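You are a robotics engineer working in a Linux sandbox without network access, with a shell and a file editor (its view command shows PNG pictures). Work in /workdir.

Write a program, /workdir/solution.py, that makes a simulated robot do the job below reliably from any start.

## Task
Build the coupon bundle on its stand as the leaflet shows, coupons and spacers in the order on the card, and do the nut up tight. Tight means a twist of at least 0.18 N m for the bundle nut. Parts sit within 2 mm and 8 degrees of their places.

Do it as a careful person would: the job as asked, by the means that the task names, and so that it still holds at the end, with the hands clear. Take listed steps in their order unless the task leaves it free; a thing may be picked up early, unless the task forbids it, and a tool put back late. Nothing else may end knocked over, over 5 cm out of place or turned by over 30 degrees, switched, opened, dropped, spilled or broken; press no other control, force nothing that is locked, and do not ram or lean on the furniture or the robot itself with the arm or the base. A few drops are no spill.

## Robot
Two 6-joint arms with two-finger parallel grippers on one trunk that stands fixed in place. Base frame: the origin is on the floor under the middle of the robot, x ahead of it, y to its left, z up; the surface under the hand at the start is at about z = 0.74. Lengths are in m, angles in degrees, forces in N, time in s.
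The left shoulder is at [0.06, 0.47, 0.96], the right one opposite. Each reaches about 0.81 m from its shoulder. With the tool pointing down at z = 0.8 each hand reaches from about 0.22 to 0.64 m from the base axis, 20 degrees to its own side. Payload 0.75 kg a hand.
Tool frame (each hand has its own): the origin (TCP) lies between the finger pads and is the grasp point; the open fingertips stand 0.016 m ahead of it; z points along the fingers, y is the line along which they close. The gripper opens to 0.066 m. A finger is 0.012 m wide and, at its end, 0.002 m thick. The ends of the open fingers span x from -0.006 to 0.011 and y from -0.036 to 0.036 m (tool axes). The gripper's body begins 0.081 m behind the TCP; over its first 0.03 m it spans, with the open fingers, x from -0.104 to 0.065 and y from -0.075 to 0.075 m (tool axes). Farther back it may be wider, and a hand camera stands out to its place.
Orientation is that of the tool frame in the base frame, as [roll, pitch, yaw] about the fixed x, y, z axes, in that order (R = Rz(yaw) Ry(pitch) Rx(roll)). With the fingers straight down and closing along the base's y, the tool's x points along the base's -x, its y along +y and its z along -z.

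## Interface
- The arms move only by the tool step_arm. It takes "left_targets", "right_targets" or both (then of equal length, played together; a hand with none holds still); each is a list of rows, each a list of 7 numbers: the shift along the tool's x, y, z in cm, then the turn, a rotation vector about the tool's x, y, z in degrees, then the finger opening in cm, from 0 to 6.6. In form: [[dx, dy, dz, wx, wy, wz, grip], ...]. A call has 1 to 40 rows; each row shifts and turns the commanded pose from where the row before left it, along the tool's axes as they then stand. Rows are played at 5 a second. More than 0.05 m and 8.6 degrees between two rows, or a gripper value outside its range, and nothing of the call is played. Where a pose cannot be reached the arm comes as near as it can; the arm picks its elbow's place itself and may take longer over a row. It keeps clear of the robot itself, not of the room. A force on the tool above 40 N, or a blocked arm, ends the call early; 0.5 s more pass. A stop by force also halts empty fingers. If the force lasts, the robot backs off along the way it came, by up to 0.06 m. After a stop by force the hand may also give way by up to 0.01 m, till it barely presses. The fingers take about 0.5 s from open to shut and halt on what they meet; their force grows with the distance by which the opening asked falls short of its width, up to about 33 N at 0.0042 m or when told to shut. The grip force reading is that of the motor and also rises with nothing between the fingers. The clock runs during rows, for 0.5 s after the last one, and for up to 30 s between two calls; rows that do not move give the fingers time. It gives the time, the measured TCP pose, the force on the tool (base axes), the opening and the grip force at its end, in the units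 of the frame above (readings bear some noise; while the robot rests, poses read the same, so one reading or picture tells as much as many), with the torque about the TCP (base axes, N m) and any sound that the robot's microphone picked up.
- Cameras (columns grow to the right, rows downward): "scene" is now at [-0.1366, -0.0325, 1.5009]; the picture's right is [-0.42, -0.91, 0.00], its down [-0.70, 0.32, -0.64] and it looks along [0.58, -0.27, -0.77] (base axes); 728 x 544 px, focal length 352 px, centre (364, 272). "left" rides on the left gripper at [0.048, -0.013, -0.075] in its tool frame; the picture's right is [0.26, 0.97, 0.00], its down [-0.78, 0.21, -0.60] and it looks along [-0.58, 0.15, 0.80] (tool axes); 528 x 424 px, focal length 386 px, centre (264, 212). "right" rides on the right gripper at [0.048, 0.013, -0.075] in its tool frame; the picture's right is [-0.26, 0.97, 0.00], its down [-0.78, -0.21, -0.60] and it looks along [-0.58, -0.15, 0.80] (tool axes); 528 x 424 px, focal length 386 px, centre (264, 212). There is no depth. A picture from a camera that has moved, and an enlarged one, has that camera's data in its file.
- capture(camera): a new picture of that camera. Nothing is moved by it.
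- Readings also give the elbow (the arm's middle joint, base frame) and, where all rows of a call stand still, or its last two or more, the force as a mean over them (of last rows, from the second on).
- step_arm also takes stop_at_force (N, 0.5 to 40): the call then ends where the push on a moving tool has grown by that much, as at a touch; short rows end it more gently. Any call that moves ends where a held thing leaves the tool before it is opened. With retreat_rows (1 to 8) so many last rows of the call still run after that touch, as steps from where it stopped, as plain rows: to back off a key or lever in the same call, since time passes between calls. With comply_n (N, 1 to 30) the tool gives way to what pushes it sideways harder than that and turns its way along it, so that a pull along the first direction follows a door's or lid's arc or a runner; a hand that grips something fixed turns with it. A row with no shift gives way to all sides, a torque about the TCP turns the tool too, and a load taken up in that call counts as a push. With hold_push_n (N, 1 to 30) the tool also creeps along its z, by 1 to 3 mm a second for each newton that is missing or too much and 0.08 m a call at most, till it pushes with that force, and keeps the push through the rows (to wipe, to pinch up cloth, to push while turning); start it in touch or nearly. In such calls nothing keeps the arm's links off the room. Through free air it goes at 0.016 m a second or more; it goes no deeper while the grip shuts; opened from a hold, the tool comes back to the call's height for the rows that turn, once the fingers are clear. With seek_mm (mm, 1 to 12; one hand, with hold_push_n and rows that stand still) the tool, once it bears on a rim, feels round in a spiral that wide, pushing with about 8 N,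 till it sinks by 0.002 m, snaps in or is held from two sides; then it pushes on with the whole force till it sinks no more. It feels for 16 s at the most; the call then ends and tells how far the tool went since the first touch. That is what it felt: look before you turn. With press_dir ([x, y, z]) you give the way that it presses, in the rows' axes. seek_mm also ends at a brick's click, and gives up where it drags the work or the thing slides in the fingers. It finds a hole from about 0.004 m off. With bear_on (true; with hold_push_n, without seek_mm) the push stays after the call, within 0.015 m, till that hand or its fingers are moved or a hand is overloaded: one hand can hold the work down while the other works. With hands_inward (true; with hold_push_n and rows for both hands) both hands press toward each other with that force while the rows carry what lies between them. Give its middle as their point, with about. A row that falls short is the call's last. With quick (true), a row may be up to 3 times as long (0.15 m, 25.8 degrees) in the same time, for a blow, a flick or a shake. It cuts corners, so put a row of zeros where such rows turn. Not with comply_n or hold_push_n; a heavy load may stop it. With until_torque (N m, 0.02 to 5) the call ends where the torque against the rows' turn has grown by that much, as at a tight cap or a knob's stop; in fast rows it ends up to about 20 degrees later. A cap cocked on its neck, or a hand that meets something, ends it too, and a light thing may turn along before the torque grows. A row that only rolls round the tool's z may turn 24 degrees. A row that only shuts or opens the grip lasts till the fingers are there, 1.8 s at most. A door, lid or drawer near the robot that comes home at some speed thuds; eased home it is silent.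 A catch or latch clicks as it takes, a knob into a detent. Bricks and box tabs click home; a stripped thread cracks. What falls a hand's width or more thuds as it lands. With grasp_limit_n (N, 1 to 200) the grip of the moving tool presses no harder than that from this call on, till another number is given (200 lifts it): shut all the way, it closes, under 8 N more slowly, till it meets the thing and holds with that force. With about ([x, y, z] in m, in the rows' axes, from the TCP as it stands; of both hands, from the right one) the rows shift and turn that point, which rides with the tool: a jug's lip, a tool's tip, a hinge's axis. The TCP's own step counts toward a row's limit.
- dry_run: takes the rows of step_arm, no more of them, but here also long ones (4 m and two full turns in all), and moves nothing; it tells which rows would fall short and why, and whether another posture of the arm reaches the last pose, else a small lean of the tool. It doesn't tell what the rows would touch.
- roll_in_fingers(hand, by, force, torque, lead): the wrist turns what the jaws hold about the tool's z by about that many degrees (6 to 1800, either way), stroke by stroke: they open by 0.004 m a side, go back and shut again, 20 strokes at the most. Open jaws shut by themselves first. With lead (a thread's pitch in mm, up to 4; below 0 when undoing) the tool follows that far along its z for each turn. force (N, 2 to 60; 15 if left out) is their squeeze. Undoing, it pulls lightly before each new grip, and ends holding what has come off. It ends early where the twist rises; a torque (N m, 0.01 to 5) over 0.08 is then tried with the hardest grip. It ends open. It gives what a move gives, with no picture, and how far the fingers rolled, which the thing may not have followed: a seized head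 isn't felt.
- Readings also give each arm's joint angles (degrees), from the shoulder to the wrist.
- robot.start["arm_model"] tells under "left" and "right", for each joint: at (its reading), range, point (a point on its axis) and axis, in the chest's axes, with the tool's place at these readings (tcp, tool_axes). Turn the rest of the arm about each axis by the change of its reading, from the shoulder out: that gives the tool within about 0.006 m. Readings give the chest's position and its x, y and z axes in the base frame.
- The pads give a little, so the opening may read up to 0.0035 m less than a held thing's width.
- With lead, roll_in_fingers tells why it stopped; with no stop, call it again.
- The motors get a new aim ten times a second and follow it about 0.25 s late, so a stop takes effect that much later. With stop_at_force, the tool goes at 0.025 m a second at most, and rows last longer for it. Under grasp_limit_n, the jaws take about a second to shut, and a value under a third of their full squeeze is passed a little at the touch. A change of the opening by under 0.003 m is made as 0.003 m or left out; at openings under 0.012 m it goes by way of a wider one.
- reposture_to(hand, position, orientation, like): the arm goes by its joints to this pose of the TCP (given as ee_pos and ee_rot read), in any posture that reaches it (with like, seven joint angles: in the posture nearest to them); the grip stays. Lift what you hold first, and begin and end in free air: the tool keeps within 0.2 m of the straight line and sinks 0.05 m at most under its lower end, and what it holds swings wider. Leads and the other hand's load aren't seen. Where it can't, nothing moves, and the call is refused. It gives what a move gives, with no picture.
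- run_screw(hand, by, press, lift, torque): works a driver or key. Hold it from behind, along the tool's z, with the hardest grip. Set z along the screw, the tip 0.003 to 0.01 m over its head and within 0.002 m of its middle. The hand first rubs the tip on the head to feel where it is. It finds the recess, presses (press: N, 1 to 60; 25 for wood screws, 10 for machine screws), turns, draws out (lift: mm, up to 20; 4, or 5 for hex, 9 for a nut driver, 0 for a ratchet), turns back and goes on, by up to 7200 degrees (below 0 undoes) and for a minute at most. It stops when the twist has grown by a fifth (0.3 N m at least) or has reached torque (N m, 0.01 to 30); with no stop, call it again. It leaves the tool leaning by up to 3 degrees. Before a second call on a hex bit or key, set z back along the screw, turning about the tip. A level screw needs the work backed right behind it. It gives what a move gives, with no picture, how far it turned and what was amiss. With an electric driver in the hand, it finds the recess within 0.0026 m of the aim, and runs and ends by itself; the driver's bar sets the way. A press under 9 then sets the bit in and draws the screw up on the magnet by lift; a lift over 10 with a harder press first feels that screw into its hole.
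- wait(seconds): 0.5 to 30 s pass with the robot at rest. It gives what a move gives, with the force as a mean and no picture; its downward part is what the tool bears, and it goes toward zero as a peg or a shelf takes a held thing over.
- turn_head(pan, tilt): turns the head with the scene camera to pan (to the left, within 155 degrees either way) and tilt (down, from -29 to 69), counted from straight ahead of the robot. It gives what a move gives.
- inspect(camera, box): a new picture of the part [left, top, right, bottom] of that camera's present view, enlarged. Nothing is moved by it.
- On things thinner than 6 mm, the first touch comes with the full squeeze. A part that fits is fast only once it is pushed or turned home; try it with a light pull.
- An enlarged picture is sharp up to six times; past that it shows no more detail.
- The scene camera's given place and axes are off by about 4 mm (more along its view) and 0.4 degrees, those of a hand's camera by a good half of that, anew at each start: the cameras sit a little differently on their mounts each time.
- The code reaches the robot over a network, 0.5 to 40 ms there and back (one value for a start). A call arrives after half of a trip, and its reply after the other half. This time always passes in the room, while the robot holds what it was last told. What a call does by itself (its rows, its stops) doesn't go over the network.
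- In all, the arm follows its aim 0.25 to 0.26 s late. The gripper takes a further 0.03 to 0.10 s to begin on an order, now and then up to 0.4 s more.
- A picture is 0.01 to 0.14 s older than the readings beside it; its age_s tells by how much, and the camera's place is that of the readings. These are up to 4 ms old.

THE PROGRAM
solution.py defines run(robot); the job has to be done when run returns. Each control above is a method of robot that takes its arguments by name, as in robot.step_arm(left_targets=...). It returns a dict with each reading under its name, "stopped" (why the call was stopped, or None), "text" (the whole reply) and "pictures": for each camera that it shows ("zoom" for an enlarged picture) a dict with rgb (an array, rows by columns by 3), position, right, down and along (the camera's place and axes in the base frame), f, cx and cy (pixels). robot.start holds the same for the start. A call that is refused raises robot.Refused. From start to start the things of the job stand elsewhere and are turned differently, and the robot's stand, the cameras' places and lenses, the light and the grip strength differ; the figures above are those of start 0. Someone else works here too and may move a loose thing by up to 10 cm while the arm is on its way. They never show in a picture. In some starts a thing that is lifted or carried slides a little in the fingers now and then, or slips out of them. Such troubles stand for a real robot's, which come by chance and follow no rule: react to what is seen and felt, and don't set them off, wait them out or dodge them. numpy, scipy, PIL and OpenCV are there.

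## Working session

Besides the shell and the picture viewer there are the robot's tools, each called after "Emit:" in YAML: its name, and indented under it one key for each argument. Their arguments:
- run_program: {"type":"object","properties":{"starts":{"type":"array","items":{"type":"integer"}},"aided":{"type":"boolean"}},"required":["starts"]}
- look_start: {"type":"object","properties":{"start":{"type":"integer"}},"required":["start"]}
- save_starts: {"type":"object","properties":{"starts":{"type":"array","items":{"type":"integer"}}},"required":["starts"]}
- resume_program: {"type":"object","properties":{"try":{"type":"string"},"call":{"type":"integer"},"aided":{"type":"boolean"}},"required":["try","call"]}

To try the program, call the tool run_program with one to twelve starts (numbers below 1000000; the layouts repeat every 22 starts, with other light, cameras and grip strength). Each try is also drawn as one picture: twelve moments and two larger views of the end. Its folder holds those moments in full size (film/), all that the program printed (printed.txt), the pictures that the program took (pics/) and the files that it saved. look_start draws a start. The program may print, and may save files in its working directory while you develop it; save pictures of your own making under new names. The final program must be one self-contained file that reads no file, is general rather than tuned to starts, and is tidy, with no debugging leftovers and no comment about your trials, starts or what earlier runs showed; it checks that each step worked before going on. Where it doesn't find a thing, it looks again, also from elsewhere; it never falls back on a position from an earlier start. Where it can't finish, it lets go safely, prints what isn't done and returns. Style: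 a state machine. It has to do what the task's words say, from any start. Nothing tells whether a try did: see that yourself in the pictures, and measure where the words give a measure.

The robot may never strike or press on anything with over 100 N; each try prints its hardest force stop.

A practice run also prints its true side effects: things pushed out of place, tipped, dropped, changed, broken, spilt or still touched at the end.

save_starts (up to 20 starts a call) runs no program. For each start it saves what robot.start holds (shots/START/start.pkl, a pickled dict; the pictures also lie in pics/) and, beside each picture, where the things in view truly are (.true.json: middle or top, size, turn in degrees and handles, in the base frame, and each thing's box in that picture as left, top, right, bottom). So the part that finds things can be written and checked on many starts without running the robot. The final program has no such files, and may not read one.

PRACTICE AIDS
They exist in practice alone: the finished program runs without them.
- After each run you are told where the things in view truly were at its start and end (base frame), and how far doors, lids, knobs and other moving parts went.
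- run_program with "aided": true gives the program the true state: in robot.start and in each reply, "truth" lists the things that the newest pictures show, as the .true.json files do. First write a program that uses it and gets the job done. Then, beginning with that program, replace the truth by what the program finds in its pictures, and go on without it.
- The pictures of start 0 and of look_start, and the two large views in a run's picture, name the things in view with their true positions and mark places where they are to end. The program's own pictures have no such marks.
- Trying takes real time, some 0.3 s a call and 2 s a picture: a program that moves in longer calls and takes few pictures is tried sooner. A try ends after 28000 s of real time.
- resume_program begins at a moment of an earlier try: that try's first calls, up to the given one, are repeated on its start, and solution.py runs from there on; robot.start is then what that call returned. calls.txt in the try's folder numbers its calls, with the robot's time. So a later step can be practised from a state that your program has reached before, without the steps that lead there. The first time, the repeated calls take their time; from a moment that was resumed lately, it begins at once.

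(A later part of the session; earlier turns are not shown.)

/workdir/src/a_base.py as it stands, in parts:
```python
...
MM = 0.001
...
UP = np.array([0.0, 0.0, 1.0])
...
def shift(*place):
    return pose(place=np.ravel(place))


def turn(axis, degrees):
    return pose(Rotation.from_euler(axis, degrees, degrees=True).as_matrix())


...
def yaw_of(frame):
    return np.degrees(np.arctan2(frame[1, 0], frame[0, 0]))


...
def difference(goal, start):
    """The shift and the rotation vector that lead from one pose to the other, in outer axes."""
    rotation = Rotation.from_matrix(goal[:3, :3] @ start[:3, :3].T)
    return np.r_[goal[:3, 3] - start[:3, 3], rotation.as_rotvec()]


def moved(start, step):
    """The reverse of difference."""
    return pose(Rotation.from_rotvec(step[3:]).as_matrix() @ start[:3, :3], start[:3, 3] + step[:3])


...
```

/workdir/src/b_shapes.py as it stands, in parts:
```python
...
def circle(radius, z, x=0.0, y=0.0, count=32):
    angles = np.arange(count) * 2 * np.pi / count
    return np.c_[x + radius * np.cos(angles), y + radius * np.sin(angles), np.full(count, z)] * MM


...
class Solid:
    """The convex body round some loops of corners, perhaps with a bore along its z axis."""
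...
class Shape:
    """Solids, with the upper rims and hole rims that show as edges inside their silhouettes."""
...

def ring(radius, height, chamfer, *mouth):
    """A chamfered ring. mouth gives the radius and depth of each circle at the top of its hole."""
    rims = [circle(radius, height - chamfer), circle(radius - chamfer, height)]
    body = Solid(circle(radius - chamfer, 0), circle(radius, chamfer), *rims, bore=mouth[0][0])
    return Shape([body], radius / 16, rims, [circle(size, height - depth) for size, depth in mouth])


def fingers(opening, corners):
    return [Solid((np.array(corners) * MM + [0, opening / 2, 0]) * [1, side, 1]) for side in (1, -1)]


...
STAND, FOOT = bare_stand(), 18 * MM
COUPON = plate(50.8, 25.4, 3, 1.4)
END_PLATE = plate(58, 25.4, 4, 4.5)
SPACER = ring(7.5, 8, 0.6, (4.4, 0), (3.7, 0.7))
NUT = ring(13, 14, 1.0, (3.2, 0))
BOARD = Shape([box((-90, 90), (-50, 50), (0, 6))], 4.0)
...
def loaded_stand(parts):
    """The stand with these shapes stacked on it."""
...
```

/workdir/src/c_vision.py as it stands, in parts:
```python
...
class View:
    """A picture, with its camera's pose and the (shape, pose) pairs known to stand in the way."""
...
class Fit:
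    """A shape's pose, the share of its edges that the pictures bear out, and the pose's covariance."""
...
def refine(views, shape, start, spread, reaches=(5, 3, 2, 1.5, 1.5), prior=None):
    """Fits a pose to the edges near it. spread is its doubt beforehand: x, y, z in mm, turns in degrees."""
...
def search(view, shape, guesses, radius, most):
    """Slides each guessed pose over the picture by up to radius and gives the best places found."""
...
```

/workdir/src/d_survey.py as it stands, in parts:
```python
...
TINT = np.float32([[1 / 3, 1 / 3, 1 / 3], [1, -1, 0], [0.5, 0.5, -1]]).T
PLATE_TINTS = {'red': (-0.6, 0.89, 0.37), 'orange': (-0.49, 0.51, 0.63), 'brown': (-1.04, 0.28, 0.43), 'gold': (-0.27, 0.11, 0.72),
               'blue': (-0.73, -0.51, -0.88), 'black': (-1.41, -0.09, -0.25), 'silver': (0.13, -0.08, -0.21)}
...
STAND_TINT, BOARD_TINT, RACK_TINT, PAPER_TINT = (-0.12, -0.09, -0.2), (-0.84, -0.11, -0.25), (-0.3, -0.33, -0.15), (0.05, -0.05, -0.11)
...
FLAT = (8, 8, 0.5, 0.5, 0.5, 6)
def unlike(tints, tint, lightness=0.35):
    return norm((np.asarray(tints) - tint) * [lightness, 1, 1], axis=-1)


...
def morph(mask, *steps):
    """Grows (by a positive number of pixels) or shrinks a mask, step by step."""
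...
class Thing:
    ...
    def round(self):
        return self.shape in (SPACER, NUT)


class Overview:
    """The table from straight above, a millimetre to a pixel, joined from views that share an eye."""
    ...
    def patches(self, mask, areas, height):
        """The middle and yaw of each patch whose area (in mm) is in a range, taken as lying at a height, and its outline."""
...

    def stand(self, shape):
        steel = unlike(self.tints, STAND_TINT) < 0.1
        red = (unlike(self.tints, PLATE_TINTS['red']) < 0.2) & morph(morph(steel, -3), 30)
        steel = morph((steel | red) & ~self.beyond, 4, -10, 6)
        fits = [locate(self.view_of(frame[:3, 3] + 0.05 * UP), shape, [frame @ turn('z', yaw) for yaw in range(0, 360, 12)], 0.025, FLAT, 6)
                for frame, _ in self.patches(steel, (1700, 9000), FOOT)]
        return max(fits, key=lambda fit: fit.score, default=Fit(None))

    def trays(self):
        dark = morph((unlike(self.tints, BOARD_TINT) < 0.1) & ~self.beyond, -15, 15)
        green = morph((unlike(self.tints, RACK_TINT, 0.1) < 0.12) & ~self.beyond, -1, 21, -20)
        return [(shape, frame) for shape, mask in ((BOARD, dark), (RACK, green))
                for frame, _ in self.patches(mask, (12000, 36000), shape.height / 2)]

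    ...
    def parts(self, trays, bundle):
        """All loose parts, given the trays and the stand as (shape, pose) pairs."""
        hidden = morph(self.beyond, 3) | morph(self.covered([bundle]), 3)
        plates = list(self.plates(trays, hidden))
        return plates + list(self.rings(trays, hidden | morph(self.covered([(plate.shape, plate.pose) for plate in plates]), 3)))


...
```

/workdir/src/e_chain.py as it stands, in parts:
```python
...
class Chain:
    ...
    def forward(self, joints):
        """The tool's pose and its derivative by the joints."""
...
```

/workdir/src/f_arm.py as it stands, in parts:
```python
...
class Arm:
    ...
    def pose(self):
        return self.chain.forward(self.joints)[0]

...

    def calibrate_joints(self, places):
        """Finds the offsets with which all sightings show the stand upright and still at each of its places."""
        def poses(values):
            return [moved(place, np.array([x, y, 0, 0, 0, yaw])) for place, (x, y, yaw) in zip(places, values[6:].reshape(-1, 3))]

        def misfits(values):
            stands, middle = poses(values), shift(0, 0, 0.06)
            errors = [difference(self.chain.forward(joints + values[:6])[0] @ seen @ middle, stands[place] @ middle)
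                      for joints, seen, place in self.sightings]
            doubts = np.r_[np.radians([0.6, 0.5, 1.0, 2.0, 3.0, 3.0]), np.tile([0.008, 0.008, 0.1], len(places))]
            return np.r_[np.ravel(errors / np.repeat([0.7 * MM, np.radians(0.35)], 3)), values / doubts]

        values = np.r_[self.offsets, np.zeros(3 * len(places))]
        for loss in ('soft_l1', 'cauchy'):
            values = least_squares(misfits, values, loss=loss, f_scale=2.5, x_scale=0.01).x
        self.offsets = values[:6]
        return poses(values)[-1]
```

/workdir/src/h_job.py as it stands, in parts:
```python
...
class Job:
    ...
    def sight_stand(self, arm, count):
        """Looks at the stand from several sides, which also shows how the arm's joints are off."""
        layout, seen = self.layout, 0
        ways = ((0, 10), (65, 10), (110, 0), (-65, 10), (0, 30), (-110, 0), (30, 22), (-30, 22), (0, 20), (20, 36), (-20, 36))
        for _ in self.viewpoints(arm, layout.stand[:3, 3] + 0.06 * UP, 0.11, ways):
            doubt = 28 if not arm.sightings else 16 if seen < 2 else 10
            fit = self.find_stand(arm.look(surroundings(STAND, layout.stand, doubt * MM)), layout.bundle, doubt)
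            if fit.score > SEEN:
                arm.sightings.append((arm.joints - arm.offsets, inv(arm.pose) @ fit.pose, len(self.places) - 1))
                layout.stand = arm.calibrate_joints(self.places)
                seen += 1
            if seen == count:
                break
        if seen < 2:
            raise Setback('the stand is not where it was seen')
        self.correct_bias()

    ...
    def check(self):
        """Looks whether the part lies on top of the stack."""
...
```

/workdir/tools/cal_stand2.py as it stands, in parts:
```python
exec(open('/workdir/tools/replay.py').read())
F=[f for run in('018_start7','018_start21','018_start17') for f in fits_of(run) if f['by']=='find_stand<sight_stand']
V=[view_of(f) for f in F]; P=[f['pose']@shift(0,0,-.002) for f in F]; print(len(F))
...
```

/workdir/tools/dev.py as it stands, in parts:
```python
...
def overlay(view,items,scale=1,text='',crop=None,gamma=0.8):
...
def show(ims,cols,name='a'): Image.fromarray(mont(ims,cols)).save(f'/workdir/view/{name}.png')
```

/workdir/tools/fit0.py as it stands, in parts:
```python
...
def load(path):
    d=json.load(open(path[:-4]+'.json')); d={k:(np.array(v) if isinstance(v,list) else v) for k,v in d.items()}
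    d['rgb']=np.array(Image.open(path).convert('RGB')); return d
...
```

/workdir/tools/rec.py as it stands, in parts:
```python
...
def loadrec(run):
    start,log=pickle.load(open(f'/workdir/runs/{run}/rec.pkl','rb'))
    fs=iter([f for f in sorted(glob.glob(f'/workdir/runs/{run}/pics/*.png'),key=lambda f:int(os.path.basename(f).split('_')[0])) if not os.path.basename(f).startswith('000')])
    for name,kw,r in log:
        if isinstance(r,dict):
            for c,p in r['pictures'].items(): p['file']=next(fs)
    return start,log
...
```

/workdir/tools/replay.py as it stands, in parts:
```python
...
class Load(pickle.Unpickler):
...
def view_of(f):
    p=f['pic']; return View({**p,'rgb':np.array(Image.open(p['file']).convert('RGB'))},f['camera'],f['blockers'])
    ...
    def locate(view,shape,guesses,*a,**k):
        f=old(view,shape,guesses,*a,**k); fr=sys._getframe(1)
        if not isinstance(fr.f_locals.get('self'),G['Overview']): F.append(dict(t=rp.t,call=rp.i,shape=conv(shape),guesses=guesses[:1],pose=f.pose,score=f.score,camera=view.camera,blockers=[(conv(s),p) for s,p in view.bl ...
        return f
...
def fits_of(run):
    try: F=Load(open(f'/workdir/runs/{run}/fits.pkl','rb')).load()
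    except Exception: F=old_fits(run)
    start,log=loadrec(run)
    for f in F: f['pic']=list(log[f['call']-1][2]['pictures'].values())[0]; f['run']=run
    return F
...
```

```bash
cd /workdir && cat > tools/stats.py <<'E'
import sys,re,glob,numpy as np,collections
np.set_printoptions(suppress=True,linewidth=200,precision=2)
S=collections.defaultdict(list)
for pat in sys.argv[1:]:
  for f in sorted(glob.glob(f'/workdir/runs/{pat}*/notes.txt')):
    for l in open(f):
        m=re.search(r'fit (\S+) (\S+) (\S+) (\d+) \[(.*)\]',l)
        if m: S[m[1]+' '+m[2]].append([float(m[3]),*map(float,m[5].split())])
        m=re.search(r'height \[(.*)\]',l)
        if m and float(m[1].split()[2])>90: S['height'].append([0,*map(float,m[1].split())])
        m=re.search(r'settle \S+ (\S+) (\d+) \[(.*)\]',l)
        if m: S['settle '+m[1]].append([float(m[2]),*map(float,m[3].split()),0,0,0])
for k,v in sorted(S.items()):
    v=np.array(v); print(f'{k:38s} n{len(v):4d} score min/10%/med',np.percentile(v[:,0],[0,10,50]),'mean',v[:,1:].mean(0).round(1),'max',np.abs(v[:,1:]-(v[:,1:].mean(0) if k=='height' else 0)).max(0).round(1))
E
python3 tools/stats.py 019; tail -60 runs/019_start0/notes.txt | head -44 | cut -c1-150; python3 tools/replay.py 019_start0 560 730 align,check
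```

```text
calibrate_camera<prepare bundle        n   8 score min/10%/med [0.71 0.71 0.73] mean [ 0.6 -0.5  0.1  0.   0.1  0. ] max [3.  2.9 1.3 0.3 0.2 0.3]
check<state COUPON                     n  19 score min/10%/med [0.71 0.77 0.85] mean [-0.1  0.   0.3 -0.1 -0.1 -0.2] max [0.8 0.4 0.9 0.2 0.5 1. ]
check<state END_PLATE                  n   7 score min/10%/med [0.8  0.85 0.89] mean [-0.1 -0.   0.   0.   0.  -0.4] max [0.7 0.4 0.6 0.2 0.2 1. ]
check<state SPACER                     n  22 score min/10%/med [0.65 0.71 0.77] mean [-0.7 -0.1  0.8 -0.2 -0.8  0.3] max [2.1 0.4 2.3 0.7 1.8 1.4]
find_board<examine BOARD               n   1 score min/10%/med [0.87 0.87 0.87] mean [ 3.9 -1.7  0.   0.   0.   0.5] max [3.9 1.7 0.  0.  0.  0.5]
find_held<align COUPON                 n  20 score min/10%/med [0.71 0.74 0.77] mean [ 0.4 -0.1 -1.  -0.   0.8 -0.1] max [1.1 0.4 2.6 0.6 2.6 0.3]
find_held<align END_PLATE              n   7 score min/10%/med [0.74 0.75 0.79] mean [-0.1 -0.  -0.2 -0.1  0.4 -0. ] max [1.1 0.1 0.9 0.5 0.7 0.2]
find_held<align NUT                    n   3 score min/10%/med [0.44 0.44 0.44] mean [-0.4  0.   1.2  0.  -2.   0.2] max [1.8 0.3 2.4 1.1 2.9 0.4]
find_held<align SPACER                 n  22 score min/10%/med [0.57 0.65 0.68] mean [-0.5 -0.  -0.   0.1 -0.6 -0.3] max [2.3 0.2 1.4 0.6 1.7 1.1]
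find_held<relay COUPON                 n   1 score min/10%/med [0.69 0.69 0.69] mean [-0.6  0.   0.3  0.1  0.1  0.2] max [0.6 0.  0.3 0.1 0.1 0.2]
find_held<relay NUT                    n   1 score min/10%/med [0.55 0.55 0.55] mean [-0.7  0.1  0.6 -0.2  0.2  0.4] max [0.7 0.1 0.6 0.2 0.2 0.4]
find_part<examine COUPON               n  21 score min/10%/med [0.74 0.8  0.84] mean [-0.7 -4.4  0.7 -0.1 -0.   0.1] max [ 5.8 12.   4.2  0.7  0.4  0.9]
find_part<examine END_PLATE            n   9 score min/10%/med [0.41 0.71 0.86] mean [-0.2 -1.4  0.8  0.6  1.1  0. ] max [ 7.6 14.8  3.7  5.2  9.5  2.3]
find_part<examine NUT                  n   7 score min/10%/med [0.51 0.52 0.55] mean [ 2.8  2.2 -2.6 -3.   5.8 -1.7] max [ 8.3  5.2 10.8 15.6 17.3  7.2]
find_part<examine SPACER               n  25 score min/10%/med [0.01 0.64 0.68] mean [ 1.1  3.6  0.5 -0.1 -0.5  0.2] max [28.7 29.1  2.4  1.1  1.2  4.7]
find_stand<align bundle                n  52 score min/10%/med [0.21 0.58 0.69] mean [ 0.1  0.2 -0.   0.  -0.1 -0. ] max [7.  7.8 1.  0.5 0.6 0.9]
find_stand<check bundle                n  48 score min/10%/med [0.57 0.63 0.69] mean [ 0.2  0.2 -0.2  0.   0.   0.1] max [1.1 1.  1.1 0.4 0.5 0.9]
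find_stand<sight_stand bundle          n  52 score min/10%/med [0.52 0.66 0.75] mean [ 1.  -0.1  0.1 -0.1 -0.   0. ] max [14.1 10.4  4.8  1.6  1.8  4. ]
height                                 n  49 score min/10%/med [0. 0. 0.] mean [ -0.2  -0.  109.4   0.   -0.    0. ] max [1.7 1.8 6.5 0.5 0.3 0.5]
settle False                           n   6 score min/10%/med [2.  2.  3.5] mean [ 0.6 -0.1  1.4  0.   0.   0. ] max [2.7 1.5 3.5 0.  0.  0. ]
settle True                            n 160 score min/10%/med [0. 0. 0.] mean [ 0.1 -0.  -0.1  0.   0.   0. ] max [1.5 1.7 3.8 0.  0.  0. ]
 648.2 #387    height [ -0.8   0.6 108.7   0.3  -0.1   0. ]
 648.2 #387 lower 
 654.1 #391 check 
 655.9 #393    fit find_stand<check bundle 0.59 1158 [-0.3 -0.3 -0.3 -0.1 -0.1  0.1]
 655.9 #393    fit check<state SPACER 0.65 264 [-0.4  0.   0.6  0.  -0.3  0.3]
 655.9 #393 choose 
 655.9 #393 examine red end plate left [0.47, 0.128, 0.754] lean 10 cost 1.1 
 665.5 #396    fit find_part<examine END_PLATE 0.86 323 [-1.2 -5.2 -1.3 -0.2  0.2  0.1]
 665.5 #396 pick 
 667.8 #397    settle left True 0 [0.2 0.7 0.3]
 669.5 #398    settle left True 0 [ 0.5 -0.5  0. ]
 671.2 #399    fingers left 50.0 56.9
 672.9 #400 align 
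 678.3 #403    fit find_held<align END_PLATE 0.8 284 [-0.8 -0.  -0.  -0.   0.2 -0. ]
 678.3 #404    fit find_stand<align bundle 0.61 450 [ 7.  -5.7  0.  -0.  -0.2 -0.7]
 678.3 #404 thread 
 683.1 #406    settle left True 0 [-0.2 -0.6  1.3]
 685.0 #407    height [  0.2   0.1 109.4  -0.2  -0.1   0.2]
 685.0 #407 lower 
 689.9 #410 check 
 691.7 #412    fit find_stand<check bundle 0.59 1143 [-0.  -0.4 -0.1 -0.2  0.4  0. ]
 691.7 #412    fit check<state END_PLATE 0.8 254 [-0.1  0.2  0.2  0.  -0.  -0.3]
 691.7 #412 choose 
 691.7 #412 examine nut right [0.529, -0.627, 0.74] lean 0 cost 0.4 
 700.4 #415    fit find_part<examine NUT 0.53 233 [ 3.   5.2  1.7 -1.5 -1.9  0.5]
 700.4 #415    fit find_part<examine NUT 0.51 197 [  8.3   4.2 -10.8  -4.   16.4  -2.4]
 700.4 #415 pick 
 703.0 #416    settle right True 0 [-0.3  0.5  1.1]
 705.7 #418    settle right True 1 [-0.  -0.6 -1. ]
 707.3 #419    fingers right 18.0 24.2
 709.1 #420 align 
 714.7 #423    fit find_held<align NUT 0.51 204 [ 1.2  0.2  0.7 -0.5 -1.1  0.4]
 714.7 #424    fit find_stand<align bundle 0.21 343 [-2.2  4.9 -0.4 -0.5 -0.4  0.2]
 714.7 #424 SETBACK the stand is not where it was seen
 714.7 #424 recover 
 722.5 #426    settle right True 0 [ 0.6  1.7 -1.1]
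 725.4 #428 survey 
 729.4 #439 SETBACK the stand is not found
 729.4 #439 recover 
 729.4 #439 survey 
 731.9 #449 SETBACK the stand is not found
 731.9 #449 recover 
 731.9 #449 survey 
 734.4 #459 SETBACK the stand is not found
```

View /workdir/view/a.png

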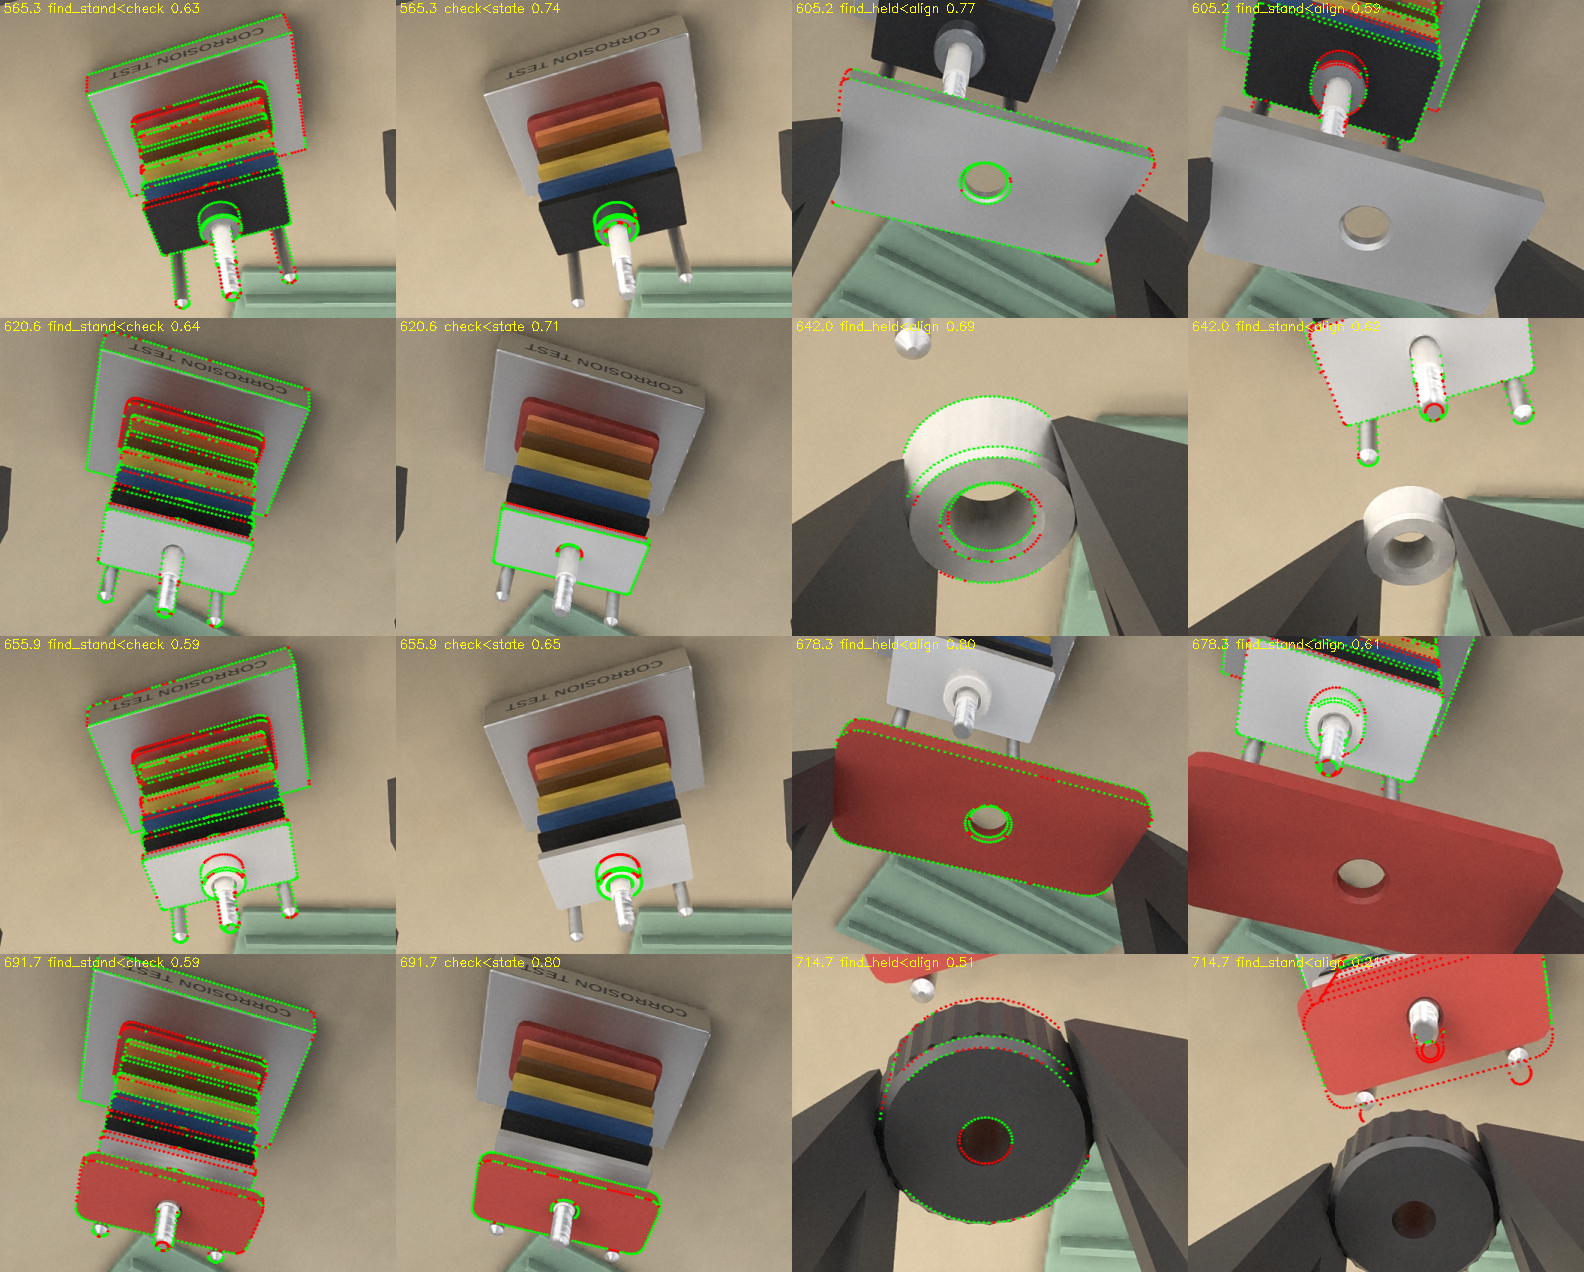

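```bash
cd /workdir && cat > tools/x8.py <<'E'
exec(open('/workdir/tools/replay.py').read())
F=[f for run in('019_start7','019_start21','019_start0') for f in fits_of(run) if f['shape'] is NUT and len(f['guesses'])!=1 or f['shape'] is NUT and 'held' in f['by']]
ims=[]
for f in F:
    v=view_of(f); ims.append(overlay(v,[],528/v.size[0],f['run']+f['by'],gamma=0.55))
print(len(F)); show(ims,4)
E
python3 tools/x8.py; grep -E "stand \[|bias" runs/019_*/notes.txt | cut -c1-170
```

```text
8
runs/019_start0/notes.txt:  10.7 #19     16 parts [] stand [0.554, -0.145] -96 bias [0. 0.]
runs/019_start0/notes.txt:  57.6 #38    stand [0.269, 0.081] -60 [0. 0. 0. 0. 0. 0.] [-0.7  0.  -0.3  5.1  0.6  5.2]
runs/019_start0/notes.txt:  98.1 #67     16 parts [] stand [0.269, -0.002] -90 bias [-4.16 12.6 ]
runs/019_start0/notes.txt:  98.1 #67    stand [0.269, -0.002] -90 [ 0.2  0.2  0.1 -1.   0.6 -2.2] [-0.7  0.  -0.3  5.1  0.6  5.2]
runs/019_start0/notes.txt: 144.0 #84    stand [0.273, -0.011] -90 [ 0.2  0.4 -0.3 -0.9  0.8 -2.5] [-0.7  0.  -0.4  5.   0.6  5.3]
runs/019_start17/notes.txt:  10.1 #19     16 parts [] stand [0.581, -0.052] -140 bias [0. 0.]
runs/019_start17/notes.txt:  47.6 #37    stand [0.261, 0.167] -106 [0. 0. 0. 0. 0. 0.] [-0.  -0.  -0.  -0.2 -1.8 -0.1]
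runs/019_start17/notes.txt:  87.8 #56    stand [0.255, -0.002] -90 [-0.2 -0.2 -0.3  0.6  0.2 -5.7] [-0.  -0.  -0.  -0.2 -1.8 -0.1]
runs/019_start17/notes.txt:  87.8 #56    stand [0.255, -0.002] -90 [-0.2 -0.2 -0.3  0.6  0.2 -5.7] [-0.  -0.  -0.  -0.2 -1.8 -0.1]
runs/019_start17/notes.txt: 128.4 #73    stand [0.258, -0.003] -90 [-0.2 -0.2 -0.3  0.6  0.2 -5.4] [ 0.1 -0.   0.1 -0.1 -2.  -0.5]
runs/019_start17/notes.txt: 134.2 #84     16 parts [] stand [0.258, -0.003] -90 bias [9.75 6.63]
runs/019_start21/notes.txt:  10.4 #19     16 parts [] stand [0.477, 0.002] 96 bias [0. 0.]
runs/019_start21/notes.txt:  51.1 #37    stand [0.261, -0.037] -91 [0. 0. 0. 0. 0. 0.] [-0.6 -0.2  0.2  3.1  1.5  0.9]
runs/019_start21/notes.txt:  51.1 #37    stand [0.261, -0.037] -91 [0. 0. 0. 0. 0. 0.] [-0.6 -0.2  0.2  3.1  1.5  0.9]
runs/019_start21/notes.txt:  97.1 #56    stand [0.263, -0.045] -91 [-0.1 -0.3 -0.1  1.7  1.5 -2.2] [-0.6 -0.3  0.4  3.1  1.3  0.6]
runs/019_start21/notes.txt: 102.5 #67     16 parts [] stand [0.263, -0.045] -91 bias [-5.3  -0.71]
runs/019_start7/notes.txt:  10.2 #19     16 parts [] stand [0.335, 0.127] -30 bias [0. 0.]
runs/019_start7/notes.txt:  49.9 #37    stand [0.291, 0.002] -90 [ 0.   0.   0.  -0.1  0.7 -1. ] [0. 0. 0. 0. 0. 0.]
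runs/019_start7/notes.txt:  49.9 #37    stand [0.291, 0.002] -90 [ 0.   0.   0.  -0.1  0.7 -1. ] [0. 0. 0. 0. 0. 0.]
runs/019_start7/notes.txt:  94.5 #56    stand [0.292, 0.004] -90 [ 0.   0.1 -0.  -0.2  0.8 -0.7] [ 0.   0.  -0.1  0.7 -0.4 -0.9]
runs/019_start7/notes.txt:  99.5 #67     16 parts [] stand [0.292, 0.004] -90 bias [0.39 5.16]
```

View /workdir/view/a.png

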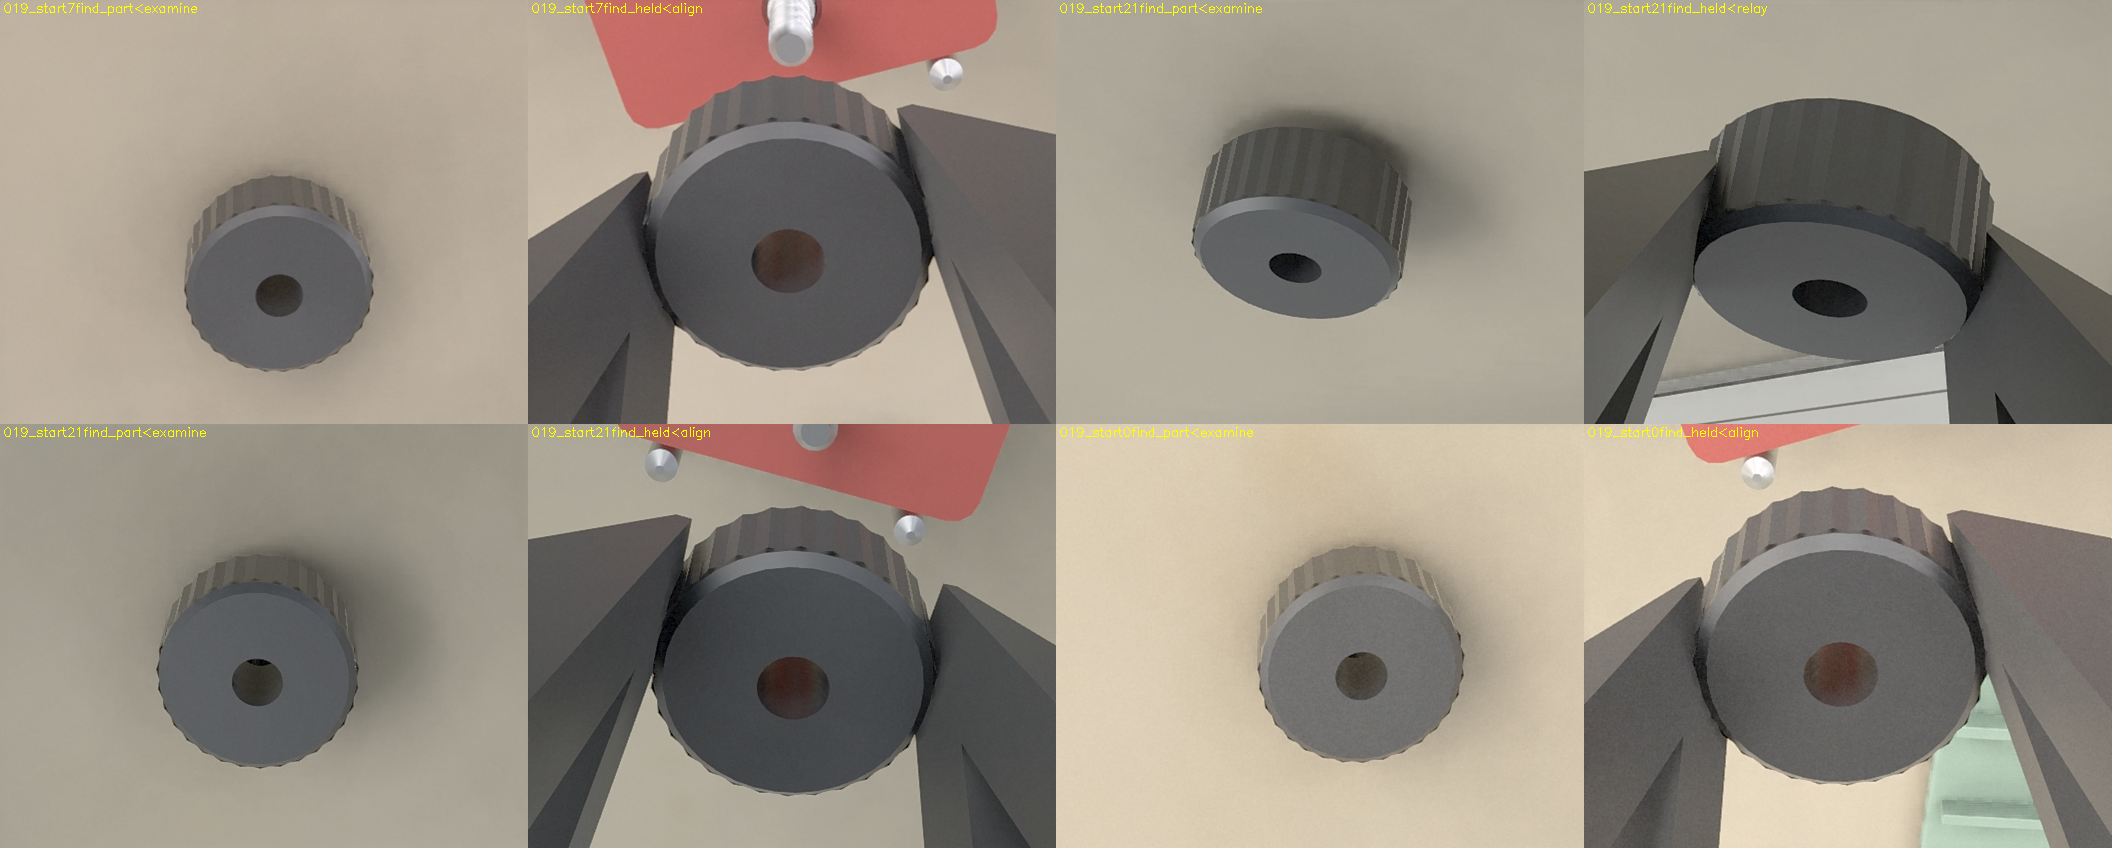

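```bash
cd /workdir && cat > tools/cal_nut.py <<'E'
exec(open('/workdir/tools/replay.py').read())
F=[f for run in('019_start7','019_start21','019_start0') for f in fits_of(run) if f['shape'] is NUT and len(f['guesses'])!=1 or f['shape'] is NUT and 'held' in f['by']]
V=[view_of(f) for f in F]; P=[f['pose'] for f in F]
names='r z0 z1 rt rh rb'.split(); x=np.array([12.8,1.5,12.7,11.7,3.2,11])
def make(x):
    r,z0,z1,rt,rh,rb=x; rims=[circle(r,z1),circle(rt,14)]
    return Shape([Solid(circle(rb,0),circle(r,z0),*rims,bore=rh)],0.7,rims,[circle(rh,14)])
def total(x,keep=False):
    S=make(x); fs=[refine([v],S,p,(5,5,5,5,5,5),(12,8,5,3,2,1.5,1.5) if keep else(3,2,1.5,1.5)) for v,p in zip(V,P)]
    if keep: P[:]=[f.pose for f in fs]
    return np.mean([f.score for f in fs])
total(x,True); print('new',total(x,True))
for rnd in range(4):
  for i,n in enumerate(names):
    if n=='rt' : continue
    d=[.1,.3,.15,.1,.06,.5][i]
    s=[total(x+k*d*np.eye(len(x))[i]) for k in(-2,-1,0,1,2)]
    k=int(np.argmax(s)); x[i]+=(k-2)*d; total(x,True); print(n,round(x[i],2),np.round(s,3))
S=make(x); show([overlay(v,[(S,p)],528/v.size[0]) for v,p in zip(V,P)],4)
for f,p in zip(F,P): print(f['by'],(difference(p,f['guesses'][0])*np.repeat([1000,57.3],3)).round(1))
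E
python3 tools/cal_nut.py
cat > tools/x9.py <<'E'
exec(open('/workdir/tools/replay.py').read())
ims=[]
for run in('019_start17','019_start0'):
    start,log=loadrec(run); i=max(i for i,l in enumerate(log) if l[0]=='turn_head')
    vs=[View({**p,'rgb':np.array(Image.open(p['file']).convert('RGB'))}) for l in log[i+2:i+10] for p in l[2]['pictures'].values()]
    o=Overview(vs); steel=unlike(o.tints,STAND_TINT)<.1; red=unlike(o.tints,PLATE_TINTS['red'])<.2
    rgb=np.clip(np.exp((o.tints+o.ground)@inv(TINT))-12,0,255).astype(np.uint8)
    m=np.dstack([red,steel,o.beyond]).astype(np.uint8)*255
    ims+=[cv2.resize(a[600:950,0:300],None,fx=1.5,fy=1.5) for a in(rgb,m)]
show(ims,4,'b')
E
python3 tools/x9.py
```

```text
new 0.5583542257672943
r 12.7 [0.581 0.591 0.558 0.535 0.517]
z0 2.1 [0.568 0.582 0.587 0.597 0.605]
z1 13.0 [0.537 0.572 0.603 0.618 0.626]
rh 3.26 [0.521 0.564 0.635 0.662 0.598]
rb 11.5 [0.662 0.662 0.663 0.664 0.656]
r 12.7 [0.535 0.605 0.673 0.644 0.564]
z0 2.7 [0.652 0.661 0.674 0.685 0.695]
z1 13.0 [0.613 0.664 0.688 0.63  0.569]
rh 3.26 [0.595 0.664 0.689 0.621 0.547]
rb 11.5 [0.688 0.687 0.689 0.674 0.651]
r 12.7 [0.544 0.633 0.689 0.663 0.583]
z0 3.0 [0.666 0.678 0.688 0.698 0.695]
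z1 13.0 [0.614 0.666 0.702 0.647 0.587]
rh 3.26 [0.609 0.676 0.7   0.634 0.558]
rb 10.5 [0.71  0.703 0.702 0.665 0.653]
r 12.7 [0.549 0.641 0.696 0.665 0.584]
z0 3.3 [0.674 0.685 0.696 0.705 0.695]
z1 13.0 [0.613 0.668 0.716 0.663 0.608]
rh 3.26 [0.627 0.691 0.716 0.647 0.575]
rb 9.5 [0.723 0.718 0.716 0.711 0.698]
find_part<examine [ 3.7  2.5  4.  -0.3  0.3  1.4]
find_held<align [ 2.   0.3 -2.7  0.2  0.3 -1.2]
find_part<examine [-4.1  2.7  4.   0.4 -0.2 -3.3]
find_held<relay [ 0.2 -0.2 -1.  -3.1  0.1 -4.2]
find_part<examine [-1.2  0.7  4.8  0.4 -0.1  8.2]
find_held<align [ 0.8 -0.3 -1.1 -0.5 -0.  -1.1]
find_part<examine [ 0.6  6.1  5.8 -0.6  0.3 -3.1]
find_held<align [ 3.3  0.2 -2.5  0.7  0.2  2.6]
```

View /workdir/view/b.png

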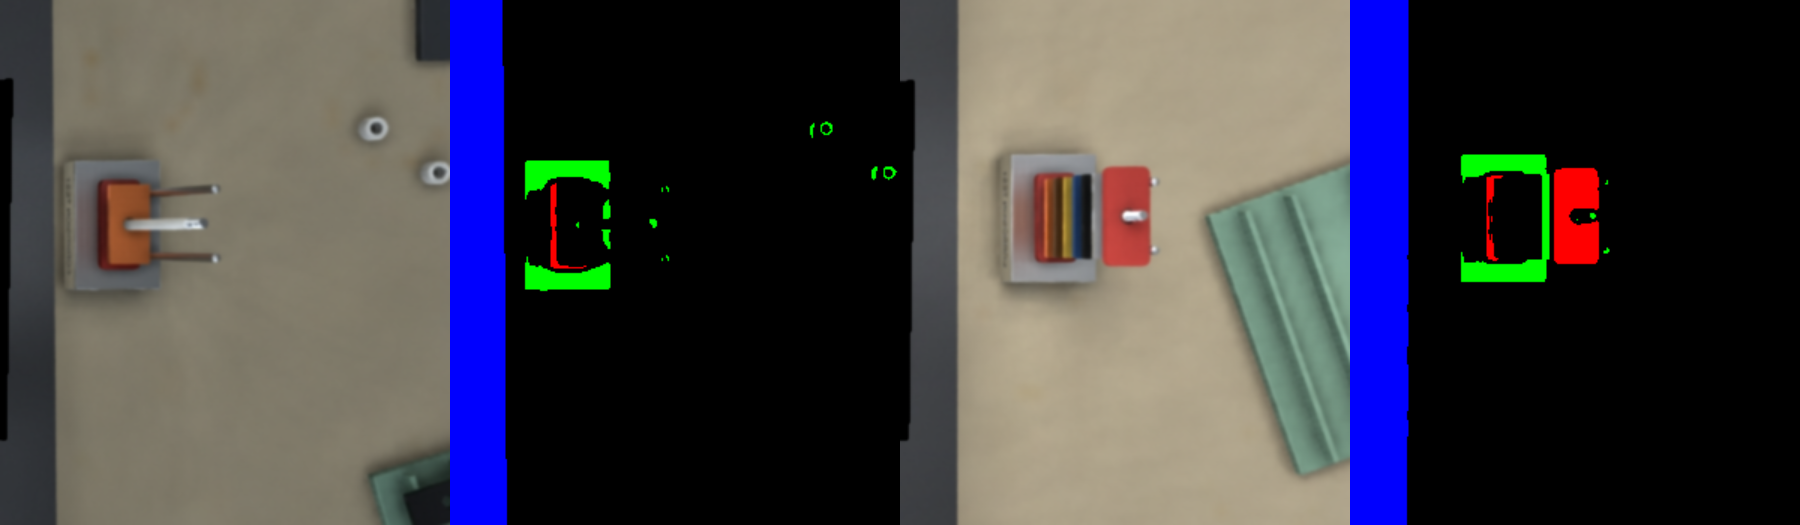

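```bash
cd /workdir && cat > tools/ed.py <<'E'
def sub(f,a,b):
    f='/workdir/src/'+f if '/' not in f else f
    s=open(f).read(); assert s.count(a)==1,(f,a,s.count(a)); open(f,'w').write(s.replace(a,b))
def between(f,a,b,new):
    f='/workdir/src/'+f if '/' not in f else f
    s=open(f).read(); assert s.count(a)==1,(f,a,s.count(a)); i=s.index(a); j=s.index(b,i+1) if b else len(s); open(f,'w').write(s[:i]+new+s[j:])
E
python3 - <<'E'
exec(open('/workdir/tools/ed.py').read())
between('b_shapes.py','def ring(','def fingers(','''def spacer():
    rims = [circle(7.5, 7.4), circle(6.9, 8)]
    return Shape([Solid(circle(6.9, 0), circle(7.5, 0.6), *rims, bore=4.4)], 0.47, rims, [circle(4.4, 8), circle(3.7, 7.3)])


def nut():
    rims = [circle(13.05, 13), circle(12.05, 14)]
    return Shape([Solid(circle(13.05, 3), *rims, bore=3.35), Solid(circle(6, 0), circle(6, 3))], 0.8, rims, [circle(3.35, 14)])


''')
sub('b_shapes.py','''SPACER = ring(7.5, 8, 0.6, (4.4, 0), (3.7, 0.7))
NUT = ring(13, 14, 1.0, (3.2, 0))''','SPACER, NUT = spacer(), nut()')
between('d_survey.py','    def stand(self, shape):','    def trays(self):','''    def stand(self, shape):
        """The stand's fit. Under a stack, only the two ends of its foot show as steel."""
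        steel = (unlike(self.tints, STAND_TINT) < 0.1) & ~self.beyond
        masks = [morph(steel, 4, -10, 6)] + [morph(steel, -3, 40, -37)] * (len(shape.solids) > len(STAND.solids))
        fits = [locate(self.view_of(frame[:3, 3] + 0.05 * UP), shape, [frame @ turn('z', yaw) for yaw in range(0, 360, 12)], 0.025, FLAT, 6)
                for mask in masks for frame, _ in self.patches(mask, (1700, 9000), FOOT)]
        return max(fits, key=lambda fit: fit.score, default=Fit(None))

''')
between('f_arm.py','    def calibrate_joints(self, places):',None,'''
def calibrate_joints(arms, places):
    """Finds the joints' offsets with which all sightings show the stand upright and still at each of its places."""
    def poses(values):
        return [moved(place, np.array([x, y, 0, 0, 0, yaw])) for place, (x, y, yaw) in zip(places, values[12:].reshape(-1, 3))]

    def misfits(values):
        stands, middle = poses(values), shift(0, 0, 0.06)
        errors = [difference(arm.chain.forward(joints + offsets)[0] @ seen @ middle, stands[place] @ middle)
                  for arm, offsets in zip(arms, values[:12].reshape(2, 6)) for joints, seen, place in arm.sightings]
        doubts = np.r_[np.tile(np.radians([0.6, 0.5, 1.0, 2.0, 3.0, 3.0]), 2), np.tile([0.015, 0.015, 0.1], len(places))]
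        return np.r_[np.ravel(errors / np.repeat([0.7 * MM, np.radians(0.35)], 3)), values / doubts]

    values = np.r_[arms[0].offsets, arms[1].offsets, np.zeros(3 * len(places))]
    for loss in ('soft_l1', 'cauchy'):
        values = least_squares(misfits, values, loss=loss, f_scale=2.5, x_scale=0.01).x
    arms[0].offsets, arms[1].offsets = values[:12].reshape(2, 6)
    return poses(values)[-1]
''')
sub('h_job.py','layout.stand = arm.calibrate_joints(self.places)','layout.stand = calibrate_joints(self.arms, self.places)')
E
cat > tools/x9.py <<'E'
exec(open('/workdir/tools/replay.py').read())
order=[END_PLATE]+[SPACER,COUPON]*6+[SPACER,END_PLATE]
for run,n in(('019_start17',3),('019_start0',15),('018_start7',2),('018_start7',1),('018_start21',2)):
    start,log=loadrec(run); i=max(i for i,l in enumerate(log) if l[0]=='turn_head')
    vs=[View({**p,'rgb':np.array(Image.open(p['file']).convert('RGB'))}) for l in log[i+2:i+10] for p in l[2]['pictures'].values()]
    t=time.time(); o=Overview(vs); S=loaded_stand(tuple(order[:n])); f=o.stand(S); print(run,f.score,f.pose[:3,3],yaw_of(f.pose),time.time()-t)
    print([(p.name,p.pose[:2,3].round(3).tolist(),p.doubtful) for p in o.parts(o.trays(),(S,f.pose)) if p.round])
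# joint calibration against truth
for run,tr in(('019_start17',(.253,-.003)),('019_start0',(.274,-.013)),('019_start7',(.293,.001)),('019_start21',(.271,-.042))):
    C=pickle.load(open(f'/workdir/runs/{run}/check.pkl','rb')); j=Load(io.BytesIO([c for c in C if c[1]=='choose'][0][2])).load()
    p=calibrate_joints(j['arms'],j['places']); print(run,(p[:2,3]-tr)*1000,[np.degrees(a.offsets).round(1) for a in j['arms']])
    for a in j['arms']:
        E=np.array([difference(a.chain.forward(q+a.offsets)[0]@s@shift(0,0,.06),p@shift(0,0,.06)) for q,s,k in a.sightings if k==len(j['places'])-1])*np.repeat([1000,57.3],3); print('   ',len(E),E.mean(0).round(1),E.std(0).round(1))
start,log=loadrec('019_start7'); p=log[8][2]['pictures']['zoom']; print(p['file'])
E
python3 tools/x9.py; ls view | head -50
```

```text
019_start17 0.7695181806661424 [ 0.249 -0.011  0.74 ] -90.44809738021368 1.702807903289795
[('gold spacer', [0.685, 0.099], np.False_), ('white spacer', [0.467, -0.045], np.False_), ('white spacer', [0.425, -0.074], np.False_), ('grey spacer', [0.595, -0.137], np.False_), ('nut', [0.641, -0.259], np.False_), ('gold spacer', [0.589, -0.317], np.False_), ('grey spacer', [0.508, -0.337], np.False_)]
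019_start0 0.709827763948332 [ 0.274 -0.015  0.739] -90.20384939117231 3.4142189025878906
[('nut', [0.529, -0.63], np.False_)]
018_start7 0.7403054925971497 [ 0.293 -0.003  0.74 ] -89.98300703797605 1.566166639328003
[('gold spacer', [0.459, 0.145], np.False_), ('white spacer', [0.506, 0.088], np.False_), ('white spacer', [0.554, 0.022], np.False_), ('grey spacer', [0.59, -0.054], np.False_), ('gold spacer', [0.435, -0.095], np.False_), ('nut', [0.397, -0.236], np.False_), ('grey spacer', [0.445, -0.266], np.False_)]
018_start7 0.7543752122795572 [ 0.293 -0.003  0.74 ] -89.99696330186447 1.463381290435791
[('gold spacer', [0.459, 0.145], np.False_), ('white spacer', [0.506, 0.088], np.False_), ('white spacer', [0.554, 0.022], np.False_), ('grey spacer', [0.59, -0.054], np.False_), ('gold spacer', [0.435, -0.095], np.False_), ('nut', [0.397, -0.236], np.False_), ('grey spacer', [0.445, -0.266], np.False_)]
018_start21 0.7312787287443667 [ 0.268 -0.046  0.741] -90.28379658986934 1.4648945331573486
[('nut', [0.591, 0.017], np.False_), ('grey spacer', [0.321, 0.003], np.False_), ('gold spacer', [0.372, -0.044], np.False_), ('white spacer', [0.581, -0.075], np.False_), ('gold spacer', [0.322, -0.18], np.False_), ('white spacer', [0.588, -0.248], np.False_), ('grey spacer', [0.473, -0.335], np.False_)]
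019_start17 [3.76  1.567] [array([-0.3, -0.2, -0.4,  0.5,  0.2, -5.2]), array([ 0.3,  0.1, -0.1, -0.1, -2. , -0.3])]
    4 [ 0.  -0.1 -1.4  0.5 -0.8 -0.1] [0.6 0.9 2.7 0.9 0.7 0.2]
    4 [ 0.  -0.1  0.4  0.3 -0.   0. ] [0.2 0.3 0.3 0.1 0.1 0. ]
019_start0 [0.134 2.877] [array([ 0.1,  0.4, -0.1, -0.8,  0.8, -2.6]), array([-1.8, -0.1, -0.1,  5. ,  0.5,  5.1])]
    4 [ 0.  -0.1  0.3  0.2 -0.3  0.1] [0.5 0.4 0.6 0.7 0.7 0.1]
    4 [-0.   0.1 -0.2  0.  -0.  -0.1] [0.2 0.2 0.3 0.2 0.1 0.1]
019_start7 [-0.623  2.801] [array([-0.2,  0. ,  0. , -0.2,  0.8, -0.7]), array([-0. ,  0. , -0.1,  0.7, -0.4, -0.9])]
    4 [ 0.5  0.9 -1.7 -0.1 -0.   0. ] [1.4 2.2 3.3 0.2 0.2 0.1]
    5 [-0.   0.  -0.   0.1 -0.2 -0. ] [0.4 0.2 0.1 0.2 0.1 0.1]
019_start21 [-3.332 -0.333] [array([-0.7, -0.4,  0. ,  1.8,  1.5, -2.4]), array([-1.6, -0.5,  0.8,  3.1,  1.2,  0.3])]
    5 [ 0.  -0.1 -0.   0.1 -0.3  0.1] [0.4 0.2 0.4 0.1 0.1 0.1]
    4 [ 0.   0.1  0.4  0.2  0.1 -0.1] [0.3 0.2 0.2 0.1 0.1 0.1]
/workdir/runs/019_start7/pics/010_zoom.png
a.png
b.png
lay.pkl
m0.png
m1.png
p1.txt
p2.txt
standviews.pkl
standviews2.pkl
sv.pkl
```

```bash
cd /workdir && python3 - <<'E'
exec(open('/workdir/tools/replay.py').read())
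F=[f for run in('019_start7','019_start17','019_start0') for f in fits_of(run) if 'sight' in f['by'] and f['score']<.66]
print([(f['run'],f['t'],round(f['score'],2)) for f in F])
ims=[overlay(v:=view_of(f),[(f['shape'],f['pose'])],528/v.size[0],f"{f['t']} {f['by']} {f['score']:.2f}") for f in F]
show(ims,3,'b')
E
ls pics start0/pics; ls runs/017_start5/pics runs/016_start12/pics | head -40
```

```text
[('019_start7', 59.7, np.float64(0.6)), ('019_start17', 97.1, np.float64(0.52)), ('019_start0', 20.9, np.float64(0.66)), ('019_start0', 136.9, np.float64(0.55))]
pics:

start0/pics:
000_left.json
000_left.png
000_right.json
000_right.png
000_scene.json
000_scene.png
runs/016_start12/pics:
000_left.json
000_left.png
000_right.json
000_right.png
000_scene.json
000_scene.png
001_left.json
001_left.png
004_right.json
004_right.png
009_scene.json
009_scene.png
010_zoom.json
010_zoom.png
011_zoom.json
011_zoom.png
012_zoom.json
012_zoom.png
013_zoom.json
013_zoom.png
014_zoom.json
014_zoom.png
015_zoom.json
015_zoom.png
016_zoom.json
016_zoom.png
017_zoom.json
017_zoom.png
018_zoom.json
018_zoom.png

runs/017_start5/pics:
000_left.json
000_left.png
000_right.json
000_right.png
000_scene.json
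000_scene.png
007_scene.json
```

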